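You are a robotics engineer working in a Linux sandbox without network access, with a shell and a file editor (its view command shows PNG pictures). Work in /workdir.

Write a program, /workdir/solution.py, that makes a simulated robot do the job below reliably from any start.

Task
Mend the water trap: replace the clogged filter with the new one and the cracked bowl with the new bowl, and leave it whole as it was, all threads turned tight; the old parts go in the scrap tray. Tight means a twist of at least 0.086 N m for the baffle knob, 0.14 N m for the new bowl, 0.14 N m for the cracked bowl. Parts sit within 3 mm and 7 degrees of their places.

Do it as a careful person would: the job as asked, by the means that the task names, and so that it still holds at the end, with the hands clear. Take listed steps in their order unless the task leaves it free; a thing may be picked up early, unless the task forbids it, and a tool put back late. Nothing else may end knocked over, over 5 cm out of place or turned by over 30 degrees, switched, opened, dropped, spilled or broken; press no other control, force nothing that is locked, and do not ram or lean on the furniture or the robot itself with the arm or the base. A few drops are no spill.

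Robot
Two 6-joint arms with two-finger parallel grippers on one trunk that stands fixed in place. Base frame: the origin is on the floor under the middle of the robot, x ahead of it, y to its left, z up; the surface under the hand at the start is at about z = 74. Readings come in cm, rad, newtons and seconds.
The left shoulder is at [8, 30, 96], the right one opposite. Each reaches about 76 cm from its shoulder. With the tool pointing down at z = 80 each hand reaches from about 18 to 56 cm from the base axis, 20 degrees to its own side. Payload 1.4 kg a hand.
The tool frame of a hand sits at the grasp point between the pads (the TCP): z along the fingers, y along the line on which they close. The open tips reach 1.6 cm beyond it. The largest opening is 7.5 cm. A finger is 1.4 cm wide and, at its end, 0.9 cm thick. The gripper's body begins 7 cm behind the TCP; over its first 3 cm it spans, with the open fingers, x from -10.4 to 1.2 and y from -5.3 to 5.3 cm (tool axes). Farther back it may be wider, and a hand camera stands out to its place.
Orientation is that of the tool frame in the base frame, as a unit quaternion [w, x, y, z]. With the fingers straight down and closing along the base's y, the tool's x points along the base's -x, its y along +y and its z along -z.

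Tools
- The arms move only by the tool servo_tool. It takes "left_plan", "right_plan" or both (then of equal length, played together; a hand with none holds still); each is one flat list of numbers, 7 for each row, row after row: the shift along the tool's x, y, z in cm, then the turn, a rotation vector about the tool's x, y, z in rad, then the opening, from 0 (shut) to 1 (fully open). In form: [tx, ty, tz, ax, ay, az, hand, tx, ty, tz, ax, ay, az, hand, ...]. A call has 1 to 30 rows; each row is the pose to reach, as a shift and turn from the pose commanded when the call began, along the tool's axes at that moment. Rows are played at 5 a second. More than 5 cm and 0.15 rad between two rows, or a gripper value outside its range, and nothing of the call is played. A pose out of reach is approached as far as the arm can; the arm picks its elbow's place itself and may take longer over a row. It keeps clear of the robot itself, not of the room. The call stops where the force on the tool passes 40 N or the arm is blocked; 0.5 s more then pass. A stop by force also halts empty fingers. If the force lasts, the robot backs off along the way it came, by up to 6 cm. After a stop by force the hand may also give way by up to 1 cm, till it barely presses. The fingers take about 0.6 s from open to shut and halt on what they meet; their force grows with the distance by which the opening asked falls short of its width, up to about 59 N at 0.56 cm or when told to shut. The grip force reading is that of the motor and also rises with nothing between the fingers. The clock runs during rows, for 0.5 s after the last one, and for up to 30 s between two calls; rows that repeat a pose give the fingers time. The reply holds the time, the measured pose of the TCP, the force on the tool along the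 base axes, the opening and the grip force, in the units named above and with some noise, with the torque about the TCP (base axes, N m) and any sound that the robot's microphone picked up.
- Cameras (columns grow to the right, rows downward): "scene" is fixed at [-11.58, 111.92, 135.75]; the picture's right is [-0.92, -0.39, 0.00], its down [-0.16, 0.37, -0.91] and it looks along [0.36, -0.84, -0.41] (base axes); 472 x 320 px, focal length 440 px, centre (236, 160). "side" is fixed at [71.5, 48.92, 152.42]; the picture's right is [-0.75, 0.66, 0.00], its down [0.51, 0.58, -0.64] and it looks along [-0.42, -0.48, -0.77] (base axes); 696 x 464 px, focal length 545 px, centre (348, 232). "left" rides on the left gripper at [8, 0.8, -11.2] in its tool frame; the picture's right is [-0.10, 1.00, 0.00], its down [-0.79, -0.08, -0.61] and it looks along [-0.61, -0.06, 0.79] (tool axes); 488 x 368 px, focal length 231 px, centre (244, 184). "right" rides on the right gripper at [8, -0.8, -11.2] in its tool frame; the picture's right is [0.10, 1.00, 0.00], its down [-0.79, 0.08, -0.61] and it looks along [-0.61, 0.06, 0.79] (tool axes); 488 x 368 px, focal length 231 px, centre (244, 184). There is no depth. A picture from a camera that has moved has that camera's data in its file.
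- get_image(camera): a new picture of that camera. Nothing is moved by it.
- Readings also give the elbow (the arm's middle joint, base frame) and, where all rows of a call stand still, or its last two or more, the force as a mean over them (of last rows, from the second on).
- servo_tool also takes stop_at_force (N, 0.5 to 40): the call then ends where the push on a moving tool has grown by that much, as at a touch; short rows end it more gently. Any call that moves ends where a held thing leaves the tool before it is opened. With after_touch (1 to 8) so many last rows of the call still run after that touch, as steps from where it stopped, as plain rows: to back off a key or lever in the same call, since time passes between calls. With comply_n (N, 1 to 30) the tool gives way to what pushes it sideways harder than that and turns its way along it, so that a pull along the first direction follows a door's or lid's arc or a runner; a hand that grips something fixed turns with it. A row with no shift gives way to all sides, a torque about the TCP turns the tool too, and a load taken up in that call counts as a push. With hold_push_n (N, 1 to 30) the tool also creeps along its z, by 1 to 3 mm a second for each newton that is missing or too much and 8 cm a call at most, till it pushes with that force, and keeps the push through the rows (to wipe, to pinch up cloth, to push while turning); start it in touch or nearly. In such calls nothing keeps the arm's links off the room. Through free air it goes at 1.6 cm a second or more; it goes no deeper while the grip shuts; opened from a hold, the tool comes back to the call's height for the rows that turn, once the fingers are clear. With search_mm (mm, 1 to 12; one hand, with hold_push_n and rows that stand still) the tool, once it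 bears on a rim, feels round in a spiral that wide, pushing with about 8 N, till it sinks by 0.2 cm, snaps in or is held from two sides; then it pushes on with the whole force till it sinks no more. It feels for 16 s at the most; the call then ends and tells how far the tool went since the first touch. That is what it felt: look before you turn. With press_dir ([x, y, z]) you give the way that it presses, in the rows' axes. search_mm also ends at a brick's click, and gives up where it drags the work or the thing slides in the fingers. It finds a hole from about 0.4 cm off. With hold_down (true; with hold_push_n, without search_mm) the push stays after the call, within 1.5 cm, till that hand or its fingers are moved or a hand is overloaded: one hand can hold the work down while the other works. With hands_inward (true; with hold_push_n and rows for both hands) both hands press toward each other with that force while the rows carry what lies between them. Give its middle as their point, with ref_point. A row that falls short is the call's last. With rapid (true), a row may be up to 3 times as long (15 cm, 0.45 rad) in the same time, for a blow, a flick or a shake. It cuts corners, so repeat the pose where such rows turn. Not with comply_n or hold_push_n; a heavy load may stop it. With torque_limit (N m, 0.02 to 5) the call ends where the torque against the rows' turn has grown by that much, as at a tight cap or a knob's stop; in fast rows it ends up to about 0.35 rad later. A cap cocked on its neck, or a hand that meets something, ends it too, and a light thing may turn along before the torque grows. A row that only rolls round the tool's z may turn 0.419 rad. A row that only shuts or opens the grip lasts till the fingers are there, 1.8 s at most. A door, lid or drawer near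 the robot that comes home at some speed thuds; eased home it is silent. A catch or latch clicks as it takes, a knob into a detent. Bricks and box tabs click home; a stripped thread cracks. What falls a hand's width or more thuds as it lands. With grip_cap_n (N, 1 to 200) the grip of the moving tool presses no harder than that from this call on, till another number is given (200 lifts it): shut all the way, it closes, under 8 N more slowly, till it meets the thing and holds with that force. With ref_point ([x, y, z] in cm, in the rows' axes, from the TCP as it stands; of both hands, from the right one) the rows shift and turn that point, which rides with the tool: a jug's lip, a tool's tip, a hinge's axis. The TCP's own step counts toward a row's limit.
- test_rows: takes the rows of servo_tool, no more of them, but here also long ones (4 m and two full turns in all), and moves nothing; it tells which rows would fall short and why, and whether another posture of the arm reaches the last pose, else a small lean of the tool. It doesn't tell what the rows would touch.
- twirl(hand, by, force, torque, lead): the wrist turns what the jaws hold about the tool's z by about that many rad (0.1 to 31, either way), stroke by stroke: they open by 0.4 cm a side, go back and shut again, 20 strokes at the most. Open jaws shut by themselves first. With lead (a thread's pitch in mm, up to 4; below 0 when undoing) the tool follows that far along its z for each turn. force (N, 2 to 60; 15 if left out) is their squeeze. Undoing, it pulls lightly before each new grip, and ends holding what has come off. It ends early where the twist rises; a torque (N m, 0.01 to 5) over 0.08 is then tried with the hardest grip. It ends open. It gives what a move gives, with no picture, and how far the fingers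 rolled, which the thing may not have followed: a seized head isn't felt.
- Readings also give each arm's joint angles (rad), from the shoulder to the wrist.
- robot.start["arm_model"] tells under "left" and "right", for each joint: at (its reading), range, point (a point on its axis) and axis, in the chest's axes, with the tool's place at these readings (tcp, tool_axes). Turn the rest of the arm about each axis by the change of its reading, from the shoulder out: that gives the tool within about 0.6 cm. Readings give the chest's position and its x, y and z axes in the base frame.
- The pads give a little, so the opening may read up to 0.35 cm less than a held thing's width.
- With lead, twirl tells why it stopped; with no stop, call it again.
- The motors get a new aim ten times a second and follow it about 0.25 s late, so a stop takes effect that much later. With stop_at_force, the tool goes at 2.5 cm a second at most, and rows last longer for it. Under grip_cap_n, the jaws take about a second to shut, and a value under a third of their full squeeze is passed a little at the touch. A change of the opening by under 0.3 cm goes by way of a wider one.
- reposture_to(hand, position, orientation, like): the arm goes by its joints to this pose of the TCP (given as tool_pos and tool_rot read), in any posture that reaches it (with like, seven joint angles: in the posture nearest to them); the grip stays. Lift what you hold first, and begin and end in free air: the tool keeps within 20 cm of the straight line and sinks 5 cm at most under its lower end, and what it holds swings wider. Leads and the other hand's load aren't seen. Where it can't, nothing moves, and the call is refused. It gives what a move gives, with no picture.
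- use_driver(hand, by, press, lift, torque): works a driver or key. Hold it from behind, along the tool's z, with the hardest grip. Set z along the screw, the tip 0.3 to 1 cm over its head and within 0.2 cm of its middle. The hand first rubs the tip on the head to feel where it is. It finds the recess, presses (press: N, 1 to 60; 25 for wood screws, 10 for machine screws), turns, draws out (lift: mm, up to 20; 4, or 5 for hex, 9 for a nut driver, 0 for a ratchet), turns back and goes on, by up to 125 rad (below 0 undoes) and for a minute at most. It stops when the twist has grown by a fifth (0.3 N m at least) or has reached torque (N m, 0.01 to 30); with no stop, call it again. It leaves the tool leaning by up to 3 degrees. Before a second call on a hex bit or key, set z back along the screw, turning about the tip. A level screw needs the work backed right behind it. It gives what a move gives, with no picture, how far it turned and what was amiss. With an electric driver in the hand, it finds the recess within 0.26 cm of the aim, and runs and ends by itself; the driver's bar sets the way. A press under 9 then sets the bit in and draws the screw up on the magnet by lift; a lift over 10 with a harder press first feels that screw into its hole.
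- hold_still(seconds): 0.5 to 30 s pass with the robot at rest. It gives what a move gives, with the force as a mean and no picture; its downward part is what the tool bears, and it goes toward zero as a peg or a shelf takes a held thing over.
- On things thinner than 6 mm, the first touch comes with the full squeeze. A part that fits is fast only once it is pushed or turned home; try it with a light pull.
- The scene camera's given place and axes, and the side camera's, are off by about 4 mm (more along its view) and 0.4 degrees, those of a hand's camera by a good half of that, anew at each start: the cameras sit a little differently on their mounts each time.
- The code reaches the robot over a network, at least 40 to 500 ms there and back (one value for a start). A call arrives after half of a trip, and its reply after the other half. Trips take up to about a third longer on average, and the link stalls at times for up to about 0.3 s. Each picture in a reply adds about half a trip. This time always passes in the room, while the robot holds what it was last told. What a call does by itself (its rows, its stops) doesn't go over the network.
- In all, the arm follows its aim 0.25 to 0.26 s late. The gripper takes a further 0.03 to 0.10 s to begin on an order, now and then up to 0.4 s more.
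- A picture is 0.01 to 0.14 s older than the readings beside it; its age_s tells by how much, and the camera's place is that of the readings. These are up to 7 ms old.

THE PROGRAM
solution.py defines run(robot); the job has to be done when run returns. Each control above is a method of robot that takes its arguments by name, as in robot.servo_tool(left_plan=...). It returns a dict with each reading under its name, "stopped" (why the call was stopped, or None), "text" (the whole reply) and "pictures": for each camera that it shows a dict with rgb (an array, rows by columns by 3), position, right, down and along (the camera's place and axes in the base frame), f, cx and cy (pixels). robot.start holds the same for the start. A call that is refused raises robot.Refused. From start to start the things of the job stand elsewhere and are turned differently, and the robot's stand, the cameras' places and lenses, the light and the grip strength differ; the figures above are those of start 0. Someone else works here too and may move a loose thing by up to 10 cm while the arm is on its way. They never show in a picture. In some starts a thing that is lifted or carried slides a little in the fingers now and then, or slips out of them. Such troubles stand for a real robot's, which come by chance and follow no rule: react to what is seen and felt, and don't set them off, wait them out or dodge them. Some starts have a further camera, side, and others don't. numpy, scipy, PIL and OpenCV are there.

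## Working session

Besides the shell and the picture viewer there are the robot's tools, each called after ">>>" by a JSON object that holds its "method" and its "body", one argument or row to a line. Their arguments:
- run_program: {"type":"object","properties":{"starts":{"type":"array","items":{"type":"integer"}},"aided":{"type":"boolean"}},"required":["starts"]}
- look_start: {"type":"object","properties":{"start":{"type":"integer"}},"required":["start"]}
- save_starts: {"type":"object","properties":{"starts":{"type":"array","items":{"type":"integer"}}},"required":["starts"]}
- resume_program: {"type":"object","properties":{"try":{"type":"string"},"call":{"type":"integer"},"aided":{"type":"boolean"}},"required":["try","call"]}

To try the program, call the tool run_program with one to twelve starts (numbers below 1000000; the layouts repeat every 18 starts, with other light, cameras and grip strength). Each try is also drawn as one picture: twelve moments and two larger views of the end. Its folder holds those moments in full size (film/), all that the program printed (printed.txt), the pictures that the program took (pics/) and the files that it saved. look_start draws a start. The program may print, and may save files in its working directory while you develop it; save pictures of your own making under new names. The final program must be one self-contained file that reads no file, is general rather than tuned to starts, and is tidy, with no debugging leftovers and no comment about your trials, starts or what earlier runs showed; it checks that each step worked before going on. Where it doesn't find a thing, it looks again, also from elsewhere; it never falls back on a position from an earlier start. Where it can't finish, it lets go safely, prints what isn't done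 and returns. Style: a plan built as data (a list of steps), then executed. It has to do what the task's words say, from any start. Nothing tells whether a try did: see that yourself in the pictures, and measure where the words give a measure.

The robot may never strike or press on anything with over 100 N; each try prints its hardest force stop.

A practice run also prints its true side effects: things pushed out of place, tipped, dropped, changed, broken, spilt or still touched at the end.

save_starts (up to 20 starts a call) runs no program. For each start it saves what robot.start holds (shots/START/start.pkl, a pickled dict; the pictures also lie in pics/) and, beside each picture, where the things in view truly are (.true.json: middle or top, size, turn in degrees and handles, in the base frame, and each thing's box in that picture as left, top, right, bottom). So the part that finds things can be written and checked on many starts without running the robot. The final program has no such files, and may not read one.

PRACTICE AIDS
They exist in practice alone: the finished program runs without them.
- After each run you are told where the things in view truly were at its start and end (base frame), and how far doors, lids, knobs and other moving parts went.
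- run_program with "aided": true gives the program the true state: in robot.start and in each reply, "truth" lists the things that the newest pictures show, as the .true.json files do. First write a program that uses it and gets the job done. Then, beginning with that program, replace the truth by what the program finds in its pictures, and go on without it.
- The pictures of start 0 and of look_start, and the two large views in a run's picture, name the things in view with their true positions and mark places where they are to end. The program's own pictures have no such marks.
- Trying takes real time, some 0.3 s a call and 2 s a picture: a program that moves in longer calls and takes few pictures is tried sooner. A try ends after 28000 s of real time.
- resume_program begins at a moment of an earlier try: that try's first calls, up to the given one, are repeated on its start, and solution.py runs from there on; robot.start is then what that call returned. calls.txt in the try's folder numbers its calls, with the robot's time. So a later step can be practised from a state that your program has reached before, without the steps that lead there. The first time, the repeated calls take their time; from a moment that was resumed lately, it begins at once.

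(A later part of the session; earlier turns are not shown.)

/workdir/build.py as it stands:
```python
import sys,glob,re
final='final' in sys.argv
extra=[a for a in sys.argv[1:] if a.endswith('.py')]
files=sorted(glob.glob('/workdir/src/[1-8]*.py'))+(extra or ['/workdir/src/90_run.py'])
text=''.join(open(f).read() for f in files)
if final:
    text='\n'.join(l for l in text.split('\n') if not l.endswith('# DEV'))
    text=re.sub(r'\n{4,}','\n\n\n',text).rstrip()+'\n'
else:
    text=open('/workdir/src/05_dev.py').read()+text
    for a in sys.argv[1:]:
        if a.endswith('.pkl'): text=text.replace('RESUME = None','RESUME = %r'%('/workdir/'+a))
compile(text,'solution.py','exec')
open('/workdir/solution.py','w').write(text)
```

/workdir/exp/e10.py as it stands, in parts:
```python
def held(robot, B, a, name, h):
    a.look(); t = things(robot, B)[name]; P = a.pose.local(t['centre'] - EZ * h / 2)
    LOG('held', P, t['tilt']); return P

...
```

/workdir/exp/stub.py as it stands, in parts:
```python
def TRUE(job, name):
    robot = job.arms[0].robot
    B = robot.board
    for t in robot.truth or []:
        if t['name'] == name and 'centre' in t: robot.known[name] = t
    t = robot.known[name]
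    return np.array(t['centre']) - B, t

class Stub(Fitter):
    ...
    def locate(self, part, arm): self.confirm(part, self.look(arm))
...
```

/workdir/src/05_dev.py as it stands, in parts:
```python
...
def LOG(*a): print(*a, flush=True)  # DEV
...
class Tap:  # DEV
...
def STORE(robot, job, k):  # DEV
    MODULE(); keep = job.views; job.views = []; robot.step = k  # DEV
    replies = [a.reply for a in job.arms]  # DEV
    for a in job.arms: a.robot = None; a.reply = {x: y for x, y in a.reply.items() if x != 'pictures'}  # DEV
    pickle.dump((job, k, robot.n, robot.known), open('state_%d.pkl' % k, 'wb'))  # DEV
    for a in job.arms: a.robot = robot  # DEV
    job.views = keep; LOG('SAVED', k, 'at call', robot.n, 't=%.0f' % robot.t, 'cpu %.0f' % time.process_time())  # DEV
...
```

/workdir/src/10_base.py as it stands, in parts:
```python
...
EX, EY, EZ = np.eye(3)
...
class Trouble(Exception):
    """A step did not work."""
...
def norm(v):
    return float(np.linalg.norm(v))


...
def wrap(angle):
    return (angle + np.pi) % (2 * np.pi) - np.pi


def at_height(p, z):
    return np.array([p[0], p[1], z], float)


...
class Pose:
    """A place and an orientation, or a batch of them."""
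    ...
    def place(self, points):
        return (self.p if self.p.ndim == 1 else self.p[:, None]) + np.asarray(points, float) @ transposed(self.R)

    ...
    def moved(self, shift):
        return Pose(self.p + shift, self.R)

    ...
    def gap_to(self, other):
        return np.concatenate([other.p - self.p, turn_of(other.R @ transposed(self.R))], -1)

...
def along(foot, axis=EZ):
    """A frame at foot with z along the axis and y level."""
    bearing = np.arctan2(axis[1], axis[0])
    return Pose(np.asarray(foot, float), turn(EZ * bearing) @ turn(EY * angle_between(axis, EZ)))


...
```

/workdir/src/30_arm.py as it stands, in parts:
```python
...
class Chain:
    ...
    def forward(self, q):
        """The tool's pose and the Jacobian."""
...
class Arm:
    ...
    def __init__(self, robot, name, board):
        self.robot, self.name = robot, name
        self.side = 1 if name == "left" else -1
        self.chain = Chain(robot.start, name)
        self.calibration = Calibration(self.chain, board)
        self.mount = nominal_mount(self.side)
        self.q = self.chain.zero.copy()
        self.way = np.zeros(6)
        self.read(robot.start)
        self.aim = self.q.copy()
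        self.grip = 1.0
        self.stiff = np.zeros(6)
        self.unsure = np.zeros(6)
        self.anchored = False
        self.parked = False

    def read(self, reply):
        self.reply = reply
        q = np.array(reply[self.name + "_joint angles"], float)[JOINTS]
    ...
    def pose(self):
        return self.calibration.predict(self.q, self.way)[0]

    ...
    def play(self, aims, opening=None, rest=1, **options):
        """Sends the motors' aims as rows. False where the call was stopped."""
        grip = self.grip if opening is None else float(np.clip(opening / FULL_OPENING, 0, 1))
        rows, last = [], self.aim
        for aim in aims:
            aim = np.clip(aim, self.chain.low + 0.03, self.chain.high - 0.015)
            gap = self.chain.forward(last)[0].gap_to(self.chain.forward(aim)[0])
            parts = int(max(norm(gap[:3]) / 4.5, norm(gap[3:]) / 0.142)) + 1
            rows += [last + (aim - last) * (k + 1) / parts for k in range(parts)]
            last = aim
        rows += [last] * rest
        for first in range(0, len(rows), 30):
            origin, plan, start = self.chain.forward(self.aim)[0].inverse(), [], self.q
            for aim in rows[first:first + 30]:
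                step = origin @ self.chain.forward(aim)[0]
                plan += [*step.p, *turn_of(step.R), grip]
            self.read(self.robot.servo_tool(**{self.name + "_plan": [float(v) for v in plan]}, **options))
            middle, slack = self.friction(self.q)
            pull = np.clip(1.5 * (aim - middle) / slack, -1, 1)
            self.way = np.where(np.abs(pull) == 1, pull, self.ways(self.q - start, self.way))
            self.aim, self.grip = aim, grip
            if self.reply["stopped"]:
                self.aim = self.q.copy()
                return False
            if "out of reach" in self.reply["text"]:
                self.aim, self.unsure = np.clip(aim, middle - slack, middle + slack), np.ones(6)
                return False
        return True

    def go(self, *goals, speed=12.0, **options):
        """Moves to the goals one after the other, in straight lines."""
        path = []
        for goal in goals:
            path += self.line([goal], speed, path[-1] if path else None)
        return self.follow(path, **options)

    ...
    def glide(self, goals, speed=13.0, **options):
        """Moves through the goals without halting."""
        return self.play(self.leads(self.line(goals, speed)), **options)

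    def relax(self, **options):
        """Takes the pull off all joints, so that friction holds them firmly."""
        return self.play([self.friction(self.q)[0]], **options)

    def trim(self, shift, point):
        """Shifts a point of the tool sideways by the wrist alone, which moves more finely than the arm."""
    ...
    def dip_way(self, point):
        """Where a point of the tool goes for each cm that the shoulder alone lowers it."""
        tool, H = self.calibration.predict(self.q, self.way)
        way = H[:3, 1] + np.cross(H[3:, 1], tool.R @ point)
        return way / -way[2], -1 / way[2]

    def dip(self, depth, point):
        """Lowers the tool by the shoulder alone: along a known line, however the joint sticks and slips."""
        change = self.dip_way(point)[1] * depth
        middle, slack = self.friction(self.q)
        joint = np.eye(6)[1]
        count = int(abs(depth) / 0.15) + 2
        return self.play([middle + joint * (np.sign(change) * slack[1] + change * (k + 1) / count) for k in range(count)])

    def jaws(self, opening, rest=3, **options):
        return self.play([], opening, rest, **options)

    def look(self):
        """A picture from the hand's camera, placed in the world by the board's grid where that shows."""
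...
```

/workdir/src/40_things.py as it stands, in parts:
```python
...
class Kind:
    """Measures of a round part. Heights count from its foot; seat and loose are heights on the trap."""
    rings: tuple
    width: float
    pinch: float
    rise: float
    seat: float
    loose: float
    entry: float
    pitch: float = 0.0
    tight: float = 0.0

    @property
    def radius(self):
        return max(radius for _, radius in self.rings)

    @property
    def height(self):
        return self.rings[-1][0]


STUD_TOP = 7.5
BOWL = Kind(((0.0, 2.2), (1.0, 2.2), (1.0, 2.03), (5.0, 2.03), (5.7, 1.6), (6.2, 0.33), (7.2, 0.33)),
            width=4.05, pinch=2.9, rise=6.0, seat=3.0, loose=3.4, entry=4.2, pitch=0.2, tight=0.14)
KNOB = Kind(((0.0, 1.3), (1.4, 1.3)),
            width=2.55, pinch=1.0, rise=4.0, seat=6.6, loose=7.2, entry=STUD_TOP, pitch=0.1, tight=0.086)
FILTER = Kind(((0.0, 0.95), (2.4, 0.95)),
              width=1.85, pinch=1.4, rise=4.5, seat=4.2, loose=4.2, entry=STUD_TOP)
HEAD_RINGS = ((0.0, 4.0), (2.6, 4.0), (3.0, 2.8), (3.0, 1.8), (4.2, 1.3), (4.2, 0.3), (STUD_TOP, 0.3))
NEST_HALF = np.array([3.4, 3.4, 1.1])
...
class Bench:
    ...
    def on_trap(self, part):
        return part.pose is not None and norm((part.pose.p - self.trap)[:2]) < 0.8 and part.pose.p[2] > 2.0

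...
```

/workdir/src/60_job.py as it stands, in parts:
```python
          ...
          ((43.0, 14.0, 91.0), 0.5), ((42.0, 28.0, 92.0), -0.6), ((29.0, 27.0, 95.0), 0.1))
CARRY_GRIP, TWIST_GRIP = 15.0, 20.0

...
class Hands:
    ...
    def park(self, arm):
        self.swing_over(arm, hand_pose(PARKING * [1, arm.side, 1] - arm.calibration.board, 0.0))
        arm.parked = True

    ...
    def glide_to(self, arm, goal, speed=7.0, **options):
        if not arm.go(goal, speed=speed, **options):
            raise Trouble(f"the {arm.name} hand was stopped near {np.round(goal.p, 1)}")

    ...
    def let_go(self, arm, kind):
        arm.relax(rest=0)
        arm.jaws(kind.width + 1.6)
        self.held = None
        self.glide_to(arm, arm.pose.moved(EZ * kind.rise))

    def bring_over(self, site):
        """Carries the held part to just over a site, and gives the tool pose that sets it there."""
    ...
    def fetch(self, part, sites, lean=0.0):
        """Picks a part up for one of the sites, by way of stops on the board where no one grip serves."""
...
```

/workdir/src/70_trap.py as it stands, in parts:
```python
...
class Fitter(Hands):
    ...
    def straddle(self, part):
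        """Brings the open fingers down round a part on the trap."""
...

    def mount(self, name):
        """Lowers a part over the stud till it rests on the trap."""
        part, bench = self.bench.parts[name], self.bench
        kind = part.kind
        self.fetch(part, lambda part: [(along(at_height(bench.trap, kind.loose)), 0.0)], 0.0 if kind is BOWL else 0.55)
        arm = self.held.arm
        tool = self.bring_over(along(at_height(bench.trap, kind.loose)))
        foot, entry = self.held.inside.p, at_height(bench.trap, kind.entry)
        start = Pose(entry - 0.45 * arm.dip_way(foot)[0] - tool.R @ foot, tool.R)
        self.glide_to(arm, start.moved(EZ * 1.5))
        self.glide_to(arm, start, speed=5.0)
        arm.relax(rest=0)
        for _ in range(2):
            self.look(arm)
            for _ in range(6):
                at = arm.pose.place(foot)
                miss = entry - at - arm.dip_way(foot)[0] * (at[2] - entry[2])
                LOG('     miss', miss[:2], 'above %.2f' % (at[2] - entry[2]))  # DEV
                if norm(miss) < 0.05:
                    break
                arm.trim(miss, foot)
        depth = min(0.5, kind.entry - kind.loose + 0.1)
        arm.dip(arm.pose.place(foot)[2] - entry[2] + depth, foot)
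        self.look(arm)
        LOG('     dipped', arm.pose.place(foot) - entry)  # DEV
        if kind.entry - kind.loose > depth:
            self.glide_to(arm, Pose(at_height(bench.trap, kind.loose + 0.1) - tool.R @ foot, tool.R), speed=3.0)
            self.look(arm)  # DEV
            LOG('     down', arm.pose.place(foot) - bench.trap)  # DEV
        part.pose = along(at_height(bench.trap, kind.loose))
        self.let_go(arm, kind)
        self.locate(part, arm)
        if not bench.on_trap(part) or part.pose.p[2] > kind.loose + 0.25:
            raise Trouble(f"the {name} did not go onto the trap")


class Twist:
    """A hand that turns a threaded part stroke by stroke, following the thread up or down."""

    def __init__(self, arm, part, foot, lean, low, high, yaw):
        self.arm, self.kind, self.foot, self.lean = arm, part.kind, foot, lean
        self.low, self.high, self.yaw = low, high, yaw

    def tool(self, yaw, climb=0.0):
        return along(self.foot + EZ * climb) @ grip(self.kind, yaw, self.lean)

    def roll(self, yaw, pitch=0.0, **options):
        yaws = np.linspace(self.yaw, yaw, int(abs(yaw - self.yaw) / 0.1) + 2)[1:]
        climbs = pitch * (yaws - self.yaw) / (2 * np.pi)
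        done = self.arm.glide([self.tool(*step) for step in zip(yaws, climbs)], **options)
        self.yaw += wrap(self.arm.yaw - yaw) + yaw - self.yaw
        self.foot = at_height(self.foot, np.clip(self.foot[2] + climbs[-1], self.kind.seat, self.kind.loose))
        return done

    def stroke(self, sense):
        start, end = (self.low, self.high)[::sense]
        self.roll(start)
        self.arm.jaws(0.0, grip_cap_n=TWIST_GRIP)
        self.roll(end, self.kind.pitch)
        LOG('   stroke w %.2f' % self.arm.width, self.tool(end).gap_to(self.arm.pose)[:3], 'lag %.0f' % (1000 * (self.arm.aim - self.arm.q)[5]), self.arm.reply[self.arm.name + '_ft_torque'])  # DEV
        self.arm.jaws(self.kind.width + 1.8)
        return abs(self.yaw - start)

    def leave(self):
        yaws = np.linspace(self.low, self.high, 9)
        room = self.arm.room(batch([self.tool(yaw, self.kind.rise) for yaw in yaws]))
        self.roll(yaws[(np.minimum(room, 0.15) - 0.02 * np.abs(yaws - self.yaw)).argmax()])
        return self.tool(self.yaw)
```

View /workdir/view/a.png

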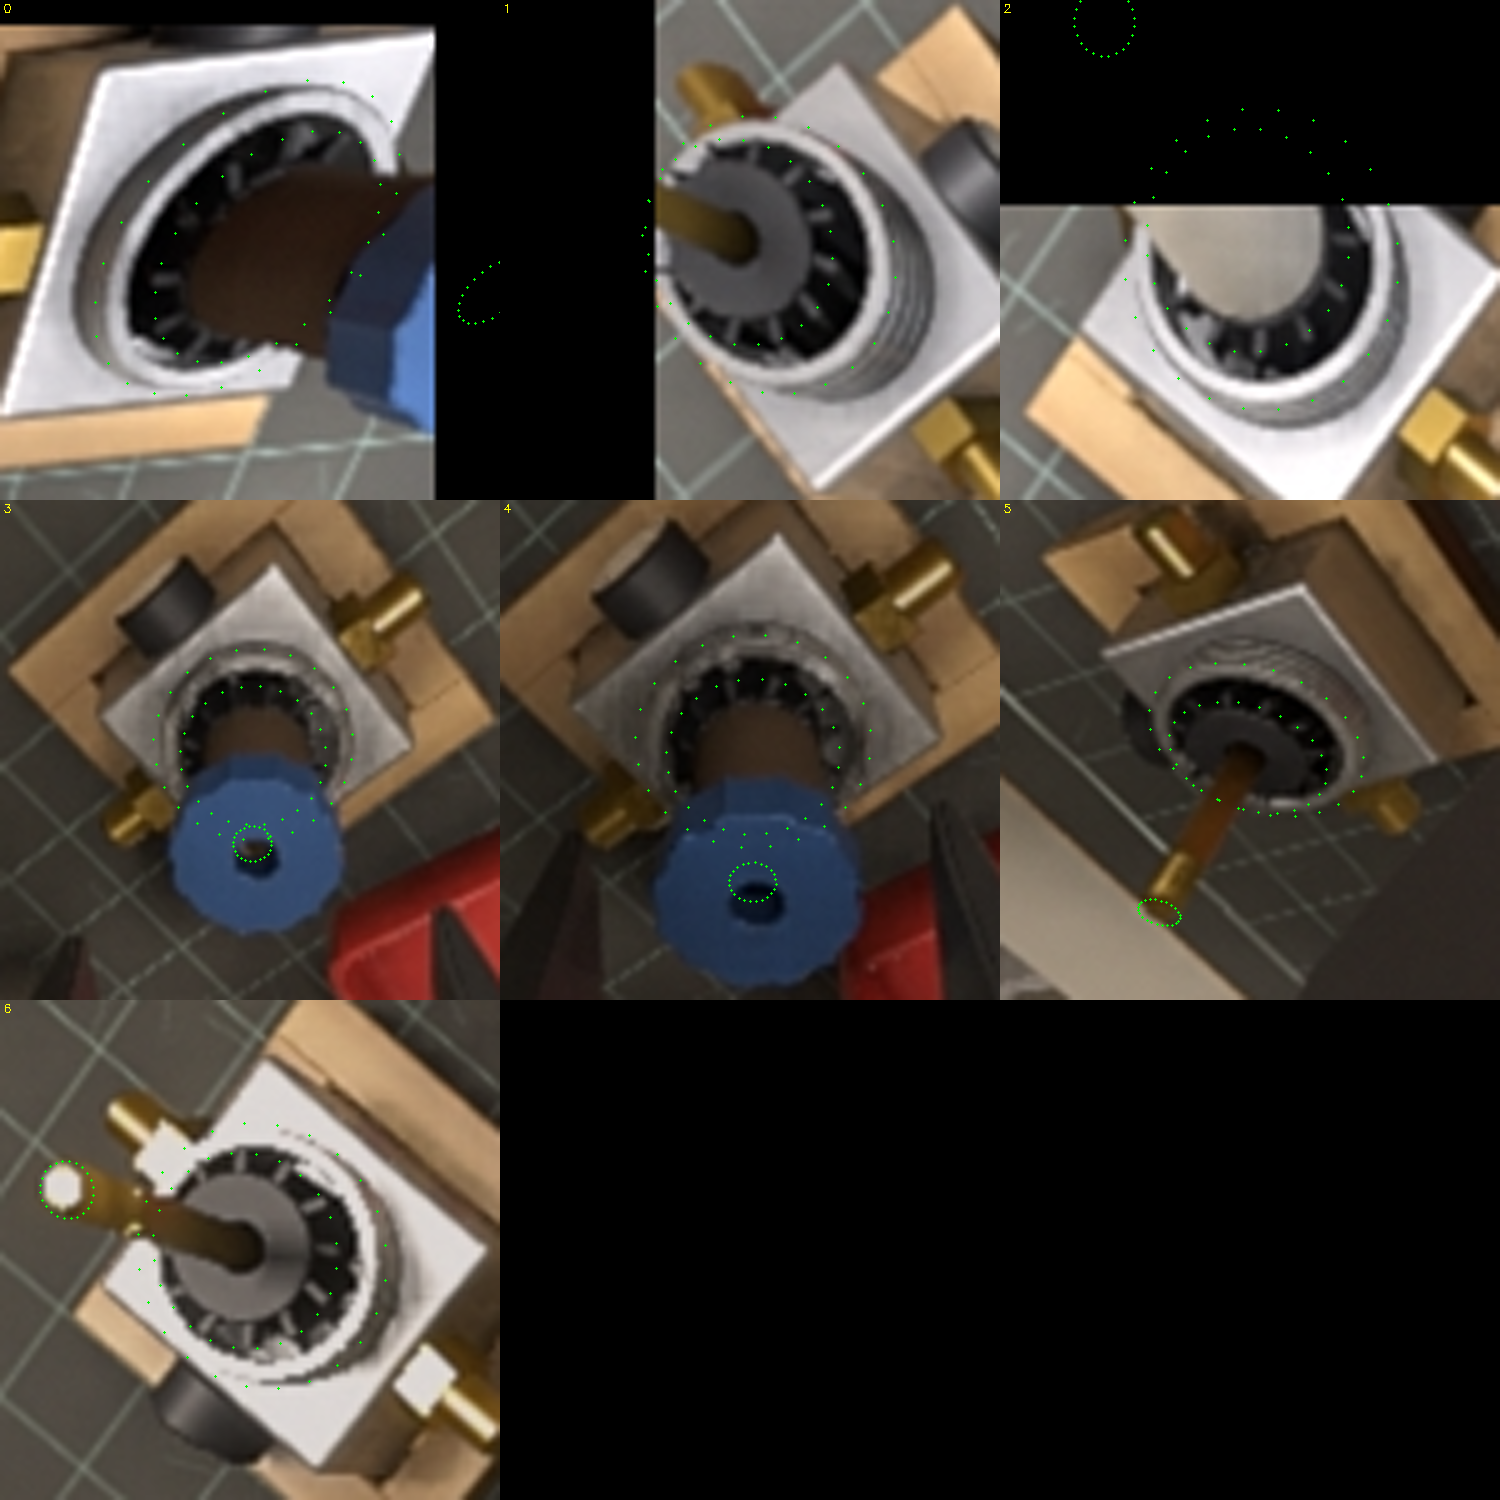

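```bash
cd /workdir && python3 - <<'EOF'
import re
p='src/30_arm.py'; s=open(p).read()
s=s.replace('''            if self.reply["stopped"]:
                self.aim = self.q.copy()
                return False
''','''            self.stopped = self.reply["stopped"]
            if self.stopped:
                self.settle()
                return False
''')
s=s.replace('''    def go(self, *goals''','''    def settle(self):
        """Makes the pose at which the arm rests after a stop the commanded one."""
        self.read(self.robot.hold_still(seconds=0.6))
        self.aim = self.q.copy()
        tool = self.chain.forward(self.q)[0]
        x, y, z, w = Rotation.from_matrix(tool.R).as_quat().tolist()
        try:
            self.read(self.robot.reposture_to(hand=self.name, position=tool.p.tolist(), orientation=[w, x, y, z],
                                              like=self.reply[self.name + "_joint angles"]))
        except self.robot.Refused:
            self.unsure = np.ones(6)

    def go(self, *goals''')
s=s.replace('''        self.parked = False

    def read''','''        self.parked = False
        self.stopped = None

    def read''')
open(p,'w').write(s)

p='src/40_things.py'; s=open(p).read()
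s=s.replace('''    entry: float
''','''    entries: tuple
''').replace('entry=4.2','entries=(8.0, 4.0)').replace('entry=STUD_TOP','entries=(STUD_TOP,)')
s=s.replace('''Heights count from its foot; seat and loose are heights on the trap."""''','''Rings and pinch count from its foot, the other heights from the board.

    On the trap its foot has to slip over an edge at each of the entries, rests at loose, and is home at seat.
    """''')
s=s.replace('(3.0, 1.8), (4.2, 1.3), (4.2, 0.3)','(3.0, 1.8), (4.0, 1.8), (4.0, 1.0), (4.2, 1.0), (4.2, 0.3)')
open(p,'w').write(s)

p='src/70_trap.py'; s=open(p).read()
a=s.index('    def mount(self, name)'); b=s.index('class Twist')
s=s[:a]+'''    def mount(self, name):
        """Lowers a part over the stud till it rests on the trap."""
        part, bench = self.bench.parts[name], self.bench
        kind = part.kind
        self.fetch(part, lambda part: [(along(at_height(bench.trap, kind.loose)), 0.0)], 0.0 if kind is BOWL else 0.55)
        arm = self.held.arm
        tool = self.bring_over(along(at_height(bench.trap, kind.loose)))
        for height in kind.entries:
            if not any(self.slip_over(height, tool.R) for _ in range(4)):
                raise Trouble(f"the {name} does not go over the stud")
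        foot = self.held.inside.p
        while True:
            above = arm.pose.place(foot)[2] - kind.loose
            if above < 0.35:
                break
            goal = at_height(bench.trap, kind.loose + max(above - 0.9, 0.0))
            self.glide_to(arm, Pose(goal - tool.R @ foot, tool.R), speed=3.0)
            LOG('     down', arm.pose.place(foot) - bench.trap)  # DEV
            if arm.pose.place(foot)[2] - kind.loose > above - 0.2:
                break
        part.pose = along(at_height(bench.trap, kind.loose))
        self.let_go(arm, kind)
        self.locate(part, arm)
        if not bench.on_trap(part) or part.pose.p[2] > kind.loose + 0.25:
            raise Trouble(f"the {name} did not go onto the trap")

    def slip_over(self, height, R):
        """Centres the held part over an edge of the trap and lowers it past. False where it stood on it."""
        arm, kind = self.held.arm, self.held.part.kind
        foot, entry = self.held.inside.p, at_height(self.bench.trap, height)
        start = Pose(entry - 0.45 * arm.dip_way(foot)[0] - R @ foot, R)
        if arm.pose.p[2] > start.p[2] + 1.5:
            self.glide_to(arm, start.moved(EZ * 1.2))
        self.glide_to(arm, start, speed=5.0)
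        arm.relax(rest=0)
        for _ in range(2):
            self.look(arm)
            for _ in range(6):
                at = arm.pose.place(foot)
                miss = entry - at - arm.dip_way(foot)[0] * (at[2] - height)
                LOG('     miss', miss[:2], 'above %.2f' % (at[2] - height))  # DEV
                if norm(miss) < 0.05:
                    break
                arm.trim(miss, foot)
        depth = min(0.55, height - kind.loose + 0.15)
        arm.dip(arm.pose.place(foot)[2] - height + depth, foot)
        self.look(arm)
        LOG('     dipped', arm.pose.place(foot) - entry)  # DEV
        if arm.pose.place(foot)[2] < height - depth + 0.42:
            return True
        self.glide_to(arm, start.moved(EZ * 0.8), speed=5.0)
        return False

    def screw_on(self, name):
        part = self.bench.parts[name]
        kind = part.kind
        twist, turns = self.straddle(part), (kind.loose - kind.seat) / kind.pitch + 1.5
        while turns > 0:
            turns -= max(twist.stroke(-1, torque_limit=kind.tight) / (2 * np.pi), 0.1)
            self.look(twist.arm); LOG('   TRUE', TRUE(self, name), TRUE(self, 'water trap head')[0])  # DEV
            if twist.arm.stopped and twist.tighten():
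                break
        self.glide_to(twist.arm, twist.leave().moved(EZ * kind.rise))
        self.locate(part, twist.arm)
        if turns <= 0 or part.pose.p[2] > kind.seat + 0.25:
            raise Trouble(f"the {name} did not screw down", 1)


'''+s[b:]
a=s.index('    def roll(self'); b=s.index('    def leave')
s=s[:a]+'''    def roll(self, yaw, pitch=0.0, **options):
        yaws = np.linspace(self.yaw, yaw, int(abs(yaw - self.yaw) / 0.1) + 2)[1:]
        climbs = pitch * (yaws - self.yaw) / (2 * np.pi)
        done = self.arm.glide([self.tool(*step) for step in zip(yaws, climbs)], **options)
        middle = (self.low + self.high) / 2
        rolled = middle + wrap(self.arm.yaw - middle) - self.yaw
        self.yaw += rolled
        height = self.foot[2] + pitch * rolled / (2 * np.pi)
        self.foot = at_height(self.foot, np.clip(height, self.kind.seat, self.kind.loose))
        return done

    def turn_part(self, start, end, force, **options):
        """Grips the part at one yaw and lets go of it at another. Gives how far the hand rolled."""
        arm = self.arm
        if not self.roll(start):
            raise Trouble(f"the {arm.name} hand was stopped beside the trap")
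        arm.jaws(0.0, grip_cap_n=force)
        self.roll(end, self.kind.pitch, **options)
        LOG('   stroke w %.2f' % arm.width, 'rolled %.2f' % (self.yaw - start), self.tool(end).gap_to(arm.pose)[:3], 'lag %.0f' % (1000 * (arm.aim - arm.q)[5]), arm.reply[arm.name + '_ft_torque'])  # DEV
        stopped = arm.stopped
        arm.jaws(self.kind.width + 1.8)
        arm.stopped = stopped
        return abs(self.yaw - start)

    def stroke(self, sense, **options):
        return self.turn_part(*(self.low, self.high)[::sense], TWIST_GRIP, **options)

    def tighten(self):
        """Turns slowly till the twist has grown to twice what counts as tight. False where it did not."""
        middle = (self.low + self.high) / 2
        self.turn_part(middle + 0.4, middle - 0.4, HARD_GRIP, speed=3.0, torque_limit=2 * self.kind.tight)
        return "torque" in (self.arm.stopped or "")

'''+s[b:]
open(p,'w').write(s)
p='src/60_job.py'; s=open(p).read()
s=s.replace('CARRY_GRIP, TWIST_GRIP = 15.0, 20.0','CARRY_GRIP, TWIST_GRIP, HARD_GRIP = 15.0, 20.0, 35.0')
open(p,'w').write(s)
EOF
cat > exp/e14.py <<'EOF'

STEPS = [('look_round',), ('unscrew', 'cracked bowl'), ('scrap', 'cracked bowl'), ('mount', 'new bowl'), ('screw_on', 'new bowl')]
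def TQ(arm): return 'lag %.0f tq %.2f gf %.0f w %.2f' % (1000 * (arm.aim - arm.q)[5] * arm.side, arm.reply[arm.name + '_ft_torque'][2], arm.reply[arm.name + '_grasp_force'], arm.width)
def run(robot):
    robot = Tap(robot)
    job = Stub(robot)
    for k in range(len(STEPS)):
        LOG('=====', k, STEPS[k]); STORE(robot, job, k)
        getattr(job, STEPS[k][0])(*STEPS[k][1:])
    name = 'new bowl'; part = job.bench.parts[name]; kind = part.kind
    tw = job.straddle(part); arm = tw.arm
    for g in ((35, 59) if robot.board[1] > 0 else (35,)):
        tw.roll((tw.high + tw.low) / 2 + 0.5)
        arm.jaws(0.0, grip_cap_n=g); y0 = tw.yaw; job.look(arm)
        LOG('GRIP', g, TQ(arm), TRUE(job, name)[1]['yaw'])
        for k, d in enumerate((0.04, 0.08, 0.11, 0.14, 0.17, 0.2, 0.3, 0.5, 0.7)):
            arm.glide([tw.tool(y0 - d)], rest=1)
            x = TQ(arm); job.look(arm); x += ' yaw %d head %d' % (TRUE(job, name)[1]['yaw'], TRUE(job, 'water trap head')[1]['yaw'])
            LOG('    d %.2f rolled %.3f' % (d, wrap(y0 - arm.yaw)), x)
        tw.yaw = y0 - d
        arm.relax(rest=0)
        arm.jaws(kind.width + 1.8)
    job.glide_to(arm, tw.leave().moved(EZ * kind.rise))
    job.park(arm)
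EOF
python3 build.py exp/stub.py exp/e14.py
```

```text
(no output)
```

>>> {"method": "run_program", "body": {
  "starts": [1,7,13],
  "aided": true
}}

```text
start 1: the program ran to its end; ended at 466 s after 212 calls; force stops 0; side effects: none; picture: runs/025_start1/film.png
truly, at the start (base frame, cm): new filter middle [22.4, 21.4, 76.2], turned 140.0 degrees; new bowl middle [42.8, 12.6, 78.6], turned -15.0 degrees; cracked bowl middle [30.5, 6.5, 81.6], turned -90.0 degrees; scrap tray top [31.0, -8.0, 75.4], turned -90.0 degrees; water trap head middle [30.0, 6.5, 78.7], turned -90.0 degrees; scrap tray middle [31.0, -8.0, 76.2], turned -90.0 degrees; repair board middle [35.5, 5.0, 75.0], turned -90.0 degrees; trap leaflet middle [63.8, 4.2, 87.3], turned -95.0 degrees
truly, at the end (base frame, cm): swirl vane middle [30.4, 6.6, 78.6], turned -119.0 degrees; new filter middle [30.1, 23.7, 76.2], turned 112.0 degrees; baffle knob middle [30.4, 6.6, 82.3], turned -119.0 degrees; new bowl middle [30.4, 6.6, 81.6], turned -54.0 degrees; clogged filter middle [30.4, 6.6, 80.4], turned -119.0 degrees; cracked bowl middle [27.8, -8.2, 79.0], turned 157.0 degrees; scrap tray top [24.1, -6.5, 75.4], turned -118.0 degrees; water trap head middle [30.0, 6.9, 78.7], turned -119.0 degrees; scrap tray middle [24.1, -6.5, 76.2], turned -118.0 degrees
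se 8 [ 0.05  0.03 -0.03] [ 0.1  -0.09  0.05]
    d 0.11 rolled 0.042 lag -76 tq 0.62 gf 30 w 4.06 yaw -26 head -91
fix left pw 0.94 n 1370 surprise 2 [ 0.   -0.03  0.01] [-0.02 -0.09  0.  ]
    d 0.14 rolled 0.094 lag -57 tq 0.49 gf 29 w 4.02 yaw -26 head -91
fix left pw 0.94 n 1343 surprise 2 [ 0.02 -0.01 -0.03] [-0.01  0.    0.04]
    d 0.17 rolled 0.117 lag -62 tq 0.59 gf 28 w 4.02 yaw -26 head -91
fix left pw 0.93 n 1310 surprise 5 [-0.01 -0.02  0.03] [-0.07  0.02  0.07]
    d 0.20 rolled 0.130 lag -77 tq 0.66 gf 28 w 4.02 yaw -26 head -91
fix left pw 0.93 n 1323 surprise 13 [-0.02  0.04  0.01] [0.07 0.13 0.2 ]
    d 0.30 rolled 0.190 lag -112 tq 1.05 gf 28 w 4.02 yaw -26 head -91
fix left pw 0.93 n 1225 surprise 25 [-0.07  0.04 -0.  ] [0.08 0.07 0.52]
    d 0.50 rolled 0.422 lag -80 tq 0.70 gf 32 w 4.08 yaw -27 head -92
fix left pw 0.92 n 1208 surprise 8 [0.03 0.03 0.01] [ 0.09 -0.04  0.28]
    d 0.70 rolled 0.609 lag -95 tq 0.84 gf 29 w 4.01 yaw -27 head -92
fix left pw 0.87 n 1412 surprise 4 [-0.07 -0.01 -0.01] [ 0.01 -0.14  0.21]
GRIP 59 lag 13 tq -0.04 gf 53 w 4.05 -25.0
fix left pw 0.87 n 1400 surprise 7 [ 0.04  0.02 -0.02] [-0.05 -0.02  0.16]
    d 0.04 rolled 0.022 lag -31 tq 0.33 gf 52 w 4.05 yaw -27 head -92
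fix left pw 0.94 n 1397 surprise 16 [ 0.   -0.02  0.01] [-0.08  0.06  0.17]
    d 0.08 rolled 0.027 lag -62 tq 0.51 gf 52 w 4.03 yaw -27 head -92
fix left pw 0.92 n 1409 surprise 23 [-0.04  0.04  0.01] [-0.01  0.2   0.15]
    d 0.11 rolled 0.037 lag -79 tq 0.69 gf 52 w 4.03 yaw -27 head -92
fix left pw 0.92 n 1414 surprise 2 [-0.02 -0.01  0.  ] [-0.03  0.06  0.06]
    d 0.14 rolled 0.073 lag -79 tq 0.62 gf 51 w 4.02 yaw -27 head -92
fix left pw 0.95 n 1367 surprise 2 [-0.    0.01 -0.  ] [ 0.01 -0.    0.08]
    d 0.17 rolled 0.095 lag -82 tq 0.74 gf 50 w 4.00 yaw -27 head -92
fix left pw 0.94 n 1352 surprise 217 [-0.06  0.03 -0.01] [ 0.12 -0.07  0.74]
fix left pw 0.94 n 1352 surprise 217 [-0.06  0.03 -0.01] [ 0.12 -0.07  0.74]
    d 0.20 rolled 0.096 lag -97 tq 0.87 gf 51 w 4.00 yaw -27 head -92
fix left pw 0.75 n 1325 surprise 1072 [0.06 0.01 0.01] [0.04 0.   2.59]
fix left pw 0.92 n 1325 surprise 1072 [0.06 0.01 0.01] [0.04 0.   2.59]
    d 0.30 rolled 0.125 lag -133 tq 1.21 gf 50 w 4.00 yaw -30 head -95
no fix left pw 0.20
    d 0.50 rolled 0.401 lag -107 tq 0.93 gf 50 w 3.98 yaw -45 head -110
no fix left pw 0.13
    d 0.70 rolled 0.573 lag -129 tq 1.18 gf 50 w 3.98 yaw -54 head -119
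travel left [-13.08  36.05  23.  ] lift 2 short 0.00

start 7: the program ran to its end; ended at 427 s after 185 calls; force stops 0; side effects: none; picture: runs/025_start7/film.png
truly, at the start (base frame, cm): new filter middle [50.3, 5.5, 76.2], turned 138.0 degrees; new bowl middle [42.8, 6.7, 78.6], turned 139.0 degrees; cracked bowl middle [40.5, -8.5, 81.6], turned -90.0 degrees; scrap tray top [41.0, -23.0, 75.4], turned -90.0 degrees; scrap tray middle [41.0, -23.0, 76.2], turned -90.0 degrees; water trap head middle [40.1, -8.5, 78.7], turned -90.0 degrees; repair board middle [45.5, -10.0, 75.0], turned -90.0 degrees
truly, at the end (base frame, cm): swirl vane middle [40.5, -8.5, 78.6], turned -91.0 degrees; new filter middle [50.3, 5.5, 76.2], turned 138.0 degrees; baffle knob middle [40.5, -8.5, 82.3], turned -91.0 degrees; new bowl middle [40.5, -8.5, 81.6], turned 139.0 degrees; clogged filter middle [40.5, -8.5, 80.4], turned -91.0 degrees; cracked bowl middle [45.0, -23.0, 79.0], turned 126.0 degrees; scrap tray top [41.0, -23.0, 75.4], turned -90.0 degrees; scrap tray middle [41.0, -23.0, 76.2], turned -90.0 degrees; water trap head middle [40.1, -8.5, 78.7], turned -91.0 degrees
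easured one []
   stroke w 4.03 rolled -0.06 [ 0.06  0.02 -0.1 ] lag -0 [0.1, -0.07, -0.05]
fix right pw 0.88 n 1397 surprise 2 [ 0.01 -0.08 -0.04] [-0.09  0.07 -0.15]
   TRUE (array([-5. ,  1.5,  6.6]), {'name': 'new bowl', 'centre': [40.5, -8.5, 81.6], 'size': [4.4, 4.3, 7.2], 'yaw': 144.0, 'tilt': 0, 'foot_top_z': [78.0, 85.2]}) [-5.4  1.5  3.7]
   [148 servo_tool t=372] stopped in row 6 (right hand): the torque grew by the amount asked; the commanded pose is now the measured one []
   stroke w 4.07 rolled -0.09 [ 0.03 -0.01  0.11] lag 2 [-0.02, 0.02, 0.08]
fix right pw 0.81 n 1145 surprise 1 [ 0.    0.   -0.03] [-0.07 -0.07 -0.05]
   TRUE new bowl [-5.   1.5  3. ] 0 139.0
strokes right (0.0, np.float64(-1.5523607974973659), np.float64(2.5476392025026193))
travel right [-5.13  1.43 12.75] lift 1 short 0.00
fix right pw 0.86 n 1313 surprise 2 [-0.03 -0.01  0.04] [-0.04 -0.07  0.17]
   TRUE new bowl [-5.   1.5  3. ] 0 139.0
fix right pw 0.91 n 1379 surprise 3 [-0.01  0.05  0.  ] [ 0.14  0.09 -0.08]
fix right pw 0.89 n 1278 surprise 3 [ 0.   -0.07 -0.04] [-0.04  0.1  -0.14]
GRIP 35 lag 12 tq -0.02 gf 31 w 4.02 139.0
fix right pw 0.90 n 1260 surprise 16 [-0.02  0.05  0.02] [ 0.04 -0.02  0.23]
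    d 0.04 rolled 0.013 lag -38 tq 0.23 gf 32 w 4.02 yaw 139 head -91
fix right pw 0.89 n 1269 surprise 20 [-0.04  0.04  0.04] [-0.03 -0.03  0.25]
    d 0.08 rolled 0.016 lag -71 tq 0.56 gf 32 w 4.02 yaw 138 head -91
fix right pw 0.91 n 1265 surprise 13 [-0.   -0.    0.01] [-0.08 -0.02  0.17]
    d 0.11 rolled 0.017 lag -98 tq 0.86 gf 32 w 4.02 yaw 138 head -91
fix right pw 0.96 n 1277 surprise 4 [ 0.01 -0.01 -0.03] [-0.03 -0.03  0.09]
    d 0.14 rolled 0.037 lag -108 tq 0.88 gf 32 w 4.05 yaw 138 head -91
fix right pw 0.91 n 1296 surprise 2 [ 0.02 -0.01  0.01] [-0.05 -0.03  0.06]
    d 0.17 rolled 0.069 lag -107 tq 0.88 gf 33 w 4.06 yaw 138 head -91
fix right pw 0.90 n 1292 surprise 1 [0.   0.02 0.01] [-0.02 -0.05  0.02]
    d 0.20 rolled 0.106 lag -101 tq 0.85 gf 33 w 4.03 yaw 138 head -91
fix right pw 0.91 n 1300 surprise 0 [ 0. -0.  0.] [ 0.04 -0.01  0.  ]
    d 0.30 rolled 0.225 lag -85 tq 0.68 gf 33 w 4.07 yaw 138 head -91
fix right pw 0.93 n 1349 surprise 5 [-0.06  0.02 -0.  ] [-0.01  0.1   0.17]
    d 0.50 rolled 0.390 lag -114 tq 0.91 gf 30 w 4.02 yaw 138 head -91
fix right pw 0.90 n 1473 surprise 1 [ 0.   -0.01 -0.04] [-0.01  0.02  0.09]
    d 0.70 rolled 0.613 lag -95 tq 0.74 gf 33 w 4.06 yaw 138 head -91
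travel right [-22.98 -32.08  23.  ] lift 1 short 0.00

start 13: the program crashed; ended at 304 s after 144 calls; force stops 0; side effects: trap bowl is still touched; picture: runs/025_start13/film.png
truly, at the start (base frame, cm): new filter middle [28.2, 8.3, 76.2], turned 106.0 degrees; new bowl middle [26.9, 29.5, 77.6], turned -112.0 degrees; cracked bowl middle [35.5, 6.5, 81.6], turned -90.0 degrees; scrap tray top [36.0, -8.0, 75.4], turned -90.0 degrees; water trap head middle [35.0, 6.5, 78.7], turned -90.0 degrees; scrap tray middle [36.0, -8.0, 76.2], turned -90.0 degrees; repair board middle [40.5, 5.0, 75.0], turned -90.0 degrees; trap leaflet middle [70.1, 4.6, 87.3], turned -87.0 degrees
truly, at the end (base frame, cm): swirl vane middle [35.5, 6.5, 78.6], turned -90.0 degrees; new filter middle [28.2, 8.3, 76.2], turned 106.0 degrees; baffle knob middle [35.5, 6.5, 82.3], turned -90.0 degrees; new bowl middle [35.9, 6.2, 82.4], turned -106.0 degrees; clogged filter middle [35.5, 6.5, 80.4], turned -90.0 degrees; cracked bowl middle [40.1, -7.8, 79.0], turned 170.0 degrees; scrap tray top [36.0, -8.0, 75.4], turned -90.0 degrees; water trap head middle [35.0, 6.5, 78.7], turned -90.0 degrees; repair board middle [40.5, 5.0, 75.0], turned -90.0 degrees; scrap tray middle [36.0, -8.0, 76.2], turned -90.0 degrees; trap leaflet middle [70.1, 4.6, 87.3], turned -87.0 degrees
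 0.51
     miss [-0.06  0.04] above 0.50
fix left pw 0.76 n 974 surprise 2 [ 0.   -0.04  0.04] [-0.05  0.04  0.03]
     miss [0.08 0.  ] above 0.46
     miss [-0.02 -0.1 ] above 0.49
     miss [ 0.01 -0.06] above 0.51
     miss [ 0.02 -0.06] above 0.51
     miss [0.04 0.01] above 0.51
fix left pw 0.78 n 1030 surprise 1 [-0.   -0.02  0.  ] [-0.02 -0.05 -0.02]
     dipped [-0.14  0.04 -0.42]
fix left pw 0.81 n 1103 surprise 3 [0.04 0.06 0.  ] [0.01 0.02 0.13]
     miss [ 0.38 -0.42] above 1.35
     miss [ 0.06 -0.06] above 1.44
     miss [ 0.02 -0.04] above 1.44
fix left pw 0.83 n 1115 surprise 1 [-0.01 -0.    0.01] [ 0.02 -0.07 -0.04]
     miss [-0.01 -0.04] above 1.41
fix left pw 0.82 n 1119 surprise 14 [-0.   -0.07  0.11] [-0.09 -0.07 -0.01]
     dipped [ 0.5  -0.35  1.32]
fix left pw 0.82 n 1110 surprise 4 [-0.03 -0.01 -0.05] [ 0.    0.07 -0.07]
     miss [0.03 0.  ] above 1.35
fix left pw 0.82 n 1117 surprise 0 [-0.  0. -0.] [ 0.    0.02 -0.01]
     miss [0.03 0.  ] above 1.34
fix left pw 0.84 n 1127 surprise 5 [ 0.02 -0.01  0.05] [-0.01 -0.09 -0.01]
     dipped [ 0.47 -0.35  1.32]
fix left pw 0.83 n 1116 surprise 3 [-0.01  0.03 -0.04] [0.01 0.09 0.05]
     miss [ 0.07 -0.03] above 1.35
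     miss [ 0.07 -0.03] above 1.36
     miss [ 0.07 -0.03] above 1.36
     miss [ 0.04 -0.01] above 1.38
fix left pw 0.78 n 1104 surprise 3 [ 0.01 -0.01  0.04] [-0.02 -0.07 -0.01]
     miss [0.   0.01] above 1.35
fix left pw 0.83 n 1091 surprise 1 [ 0.02  0.01 -0.01] [ 0.   -0.02  0.02]
     dipped [ 0.5  -0.35  1.33]
fix left pw 0.79 n 1118 surprise 10 [-0.02  0.06 -0.07] [0.02 0.15 0.07]
     miss [ 0.07 -0.03] above 1.34
     miss [ 0.08 -0.05] above 1.35
     miss [ 0.07 -0.04] above 1.36
     miss [0.01 0.  ] above 1.37
fix left pw 0.84 n 1133 surprise 7 [ 0.02 -0.06  0.04] [-0.04 -0.05 -0.03]
     miss [-0.02  0.02] above 1.35
fix left pw 0.82 n 1127 surprise 10 [ 0.04 -0.    0.08] [-0.03 -0.09  0.03]
     dipped [ 0.5  -0.36  1.32]
Traceback (most recent call last):
  File "solution.py", line 1449, in run
    getattr(job, STEPS[k][0])(*STEPS[k][1:])
    ~~~~~~~~~~~~~~~~~~~~~~~~~^^^^^^^^^^^^^^^
  File "solution.py", line 1297, in mount
    raise Trouble(f"the {name} does not go over the stud")
<run_path>.Trouble: the new bowl does not go over the stud
```

```bash
cd /workdir; for s in 1 7; do grep -v '^fix' runs/025_start$s/printed.txt | sed -n '/===== 3/,/GRIP/p' | sed "s/'name.*'yaw'/yaw/; s/the commanded pose.*//" | cut -c1-150 | grep -v miss; done;  grep -v '^fix' runs/025_start13/printed.txt | sed -n '/===== 3/,/miss/p'
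```

```text
===== 3 ('mount', 'new bowl')
SAVED 3 at call 79 t=210 cpu 21
choose new bowl 5.91 ('left', array([7.17, 7.67, 3.75]), array([ 0.,  0., -1.]), array([-5. ,  1.5,  3.4]))
travel left [7.17 7.67 9.75] lift 2 short 0.00
   TRUE new bowl [ 7.3  7.6 -0. ] 0 -15.0
   TRUE new bowl [ 7.3  7.6 -0. ] 0 -15.0
   gripped new bowl 4.11 [ 0.06 -0.01 -0.  ]
   TRUE new bowl [ 7.3  7.6 -0. ] 0 -15.0
travel left [-5.07  1.6  13.14] lift 2 short 0.00
   held err [-0.01 -0.01 -0.12] 0 4.08
     dipped [-0.17  0.14 -0.53]
     dipped [-0.05  0.07 -0.52]
   TRUE new bowl [-5.   1.5  3.4] 0 -25.0
===== 4 ('screw_on', 'new bowl')
SAVED 4 at call 116 t=265 cpu 27
strokes left (0.0, np.float64(-2.8770821598798335), np.float64(1.2729178401201517))
travel left [-5.1   1.61 13.15] lift 1 short 0.00
   TRUE new bowl [-5.   1.5  3.4] 0 -25.0
   stroke w 4.07 rolled -4.15 [ 0.02  0.08 -0.12] lag -14 [0.09, 0.04, 0.07]
   TRUE (array([-5. ,  1.5,  6.9]), {yaw: 97.0, 'tilt': 0, 'foot_top_z': [78.3, 85.5]}) [-5.4  1.5  3.7]
   stroke w 4.03 rolled -4.15 [-0.14  0.01 -0.11] lag -15 [0.01, 0.04, 0.07]
   TRUE (array([-5. ,  1.5,  6.7]), {yaw: -141.0, 'tilt': 0, 'foot_top_z': [78.1, 85.3]}) [-5.4  1.5  3.7]
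   stroke w 4.08 rolled -4.13 [-0.09  0.04 -0.13] lag -31 [0.01, 0.0, 0.25]
   TRUE (array([-5. ,  1.5,  6.6]), {yaw: -17.0, 'tilt': 0, 'foot_top_z': [78.0, 85.2]}) [-5.4  1.5  3.7]
   [145 servo_tool t=366] stopped in row 4 (left hand): the torque grew by the amount asked; 
   stroke w 4.10 rolled -0.04 [-0.05 -0.07 -0.09] lag 2 [-0.05, -0.07, -0.04]
   TRUE (array([-5. ,  1.5,  6.6]), {yaw: -19.0, 'tilt': 0, 'foot_top_z': [78.0, 85.2]}) [-5.4  1.5  3.7]
   [152 servo_tool t=380] stopped in row 8 (left hand): the torque grew by the amount asked; 
   stroke w 4.01 rolled -0.11 [-0.18  0.02  0.  ] lag -1 [-0.01, 0.0, 0.07]
   TRUE new bowl [-5.   1.5  3. ] 0 -26.0
strokes left (0.0, np.float64(-2.8748322370566606), np.float64(1.2751677629433247))
travel left [-5.1   1.61 12.75] lift 1 short 0.00
   TRUE new bowl [-5.   1.5  3. ] 0 -26.0
GRIP 35 lag 14 tq -0.05 gf 31 w 4.06 -25.0
===== 3 ('mount', 'new bowl')
SAVED 3 at call 80 t=209 cpu 22
choose new bowl 5.70 ('right', array([-2.98, 16.42,  3.67]), array([ 0.21,  0.21, -0.96]), array([-5. ,  1.5,  3.4]))
travel right [-2.98 16.42  9.67] lift 2 short 0.00
   TRUE new bowl [-2.7 16.7 -0. ] 0 139.0
   TRUE new bowl [-2.7 16.7 -0. ] 0 139.0
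   gripped new bowl 4.08 [0.05 0.23 0.01]
   TRUE new bowl [-2.6 16.6 -0. ] 0 140.0
travel right [-5.18  1.21 13.09] lift 2 short 0.00
   held err [ 0.08 -0.02 -0.03] 0 4.1
     dipped [-0.1  -0.13 -0.61]
     dipped [-0.13 -0.1  -0.56]
   TRUE new bowl [-5.   1.5  3.4] 0 140.0
===== 4 ('screw_on', 'new bowl')
SAVED 4 at call 112 t=256 cpu 28
strokes right (0.0, np.float64(-1.552594684201952), np.float64(2.5974053157980332))
travel right [-5.13  1.43 13.15] lift 1 short 0.00
   TRUE new bowl [-5.   1.5  3.4] 0 140.0
   stroke w 4.09 rolled -4.14 [-0.1  -0.02 -0.2 ] lag 23 [0.04, -0.05, 0.07]
   TRUE (array([-5. ,  1.5,  6.9]), {yaw: -98.0, 'tilt': 0, 'foot_top_z': [78.3, 85.5]}) [-5.4  1.5  3.7]
   stroke w 4.10 rolled -4.14 [-0.09 -0.03 -0.11] lag 27 [0.01, -0.02, 0.05]
   TRUE (array([-5. ,  1.5,  6.7]), {yaw: 24.0, 'tilt': 0, 'foot_top_z': [78.1, 85.3]}) [-5.4  1.5  3.7]
   stroke w 4.07 rolled -4.12 [-0.11  0.01 -0.08] lag 41 [0.02, 0.06, 0.23]
   TRUE (array([-5. ,  1.5,  6.6]), {yaw: 148.0, 'tilt': 0, 'foot_top_z': [78.0, 85.2]}) [-5.4  1.5  3.7]
   [141 servo_tool t=358] stopped in row 4 (right hand): the torque grew by the amount asked; 
   stroke w 4.03 rolled -0.06 [ 0.06  0.02 -0.1 ] lag -0 [0.1, -0.07, -0.05]
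   TRUE (array([-5. ,  1.5,  6.6]), {yaw: 144.0, 'tilt': 0, 'foot_top_z': [78.0, 85.2]}) [-5.4  1.5  3.7]
   [148 servo_tool t=372] stopped in row 6 (right hand): the torque grew by the amount asked; 
   stroke w 4.07 rolled -0.09 [ 0.03 -0.01  0.11] lag 2 [-0.02, 0.02, 0.08]
   TRUE new bowl [-5.   1.5  3. ] 0 139.0
strokes right (0.0, np.float64(-1.5523607974973659), np.float64(2.5476392025026193))
travel right [-5.13  1.43 12.75] lift 1 short 0.00
   TRUE new bowl [-5.   1.5  3. ] 0 139.0
GRIP 35 lag 12 tq -0.02 gf 31 w 4.02 139.0
===== 3 ('mount', 'new bowl')
SAVED 3 at call 79 t=208 cpu 23
choose new bowl 5.49 ('left', array([-13.64,  24.36,   2.75]), array([ 0.,  0., -1.]), array([-5. ,  1.5,  3.4]))
travel left [-13.64  24.36   8.75] lift 2 short 0.00
   TRUE new bowl [-13.6  24.5  -1. ] 0 -112.0
   TRUE new bowl [-13.6  24.5  -1. ] 0 -112.0
   gripped new bowl 4.13 [-0.3  -0.19 -0.09]
   TRUE new bowl [-13.7  24.5  -1. ] 0 -112.0
travel left [-5.18  1.14 13.07] lift 2 short 0.00
   held err [-0.03  0.08 -1.52] 1 3.96
     miss [-0.03 -0.25] above 0.40
```

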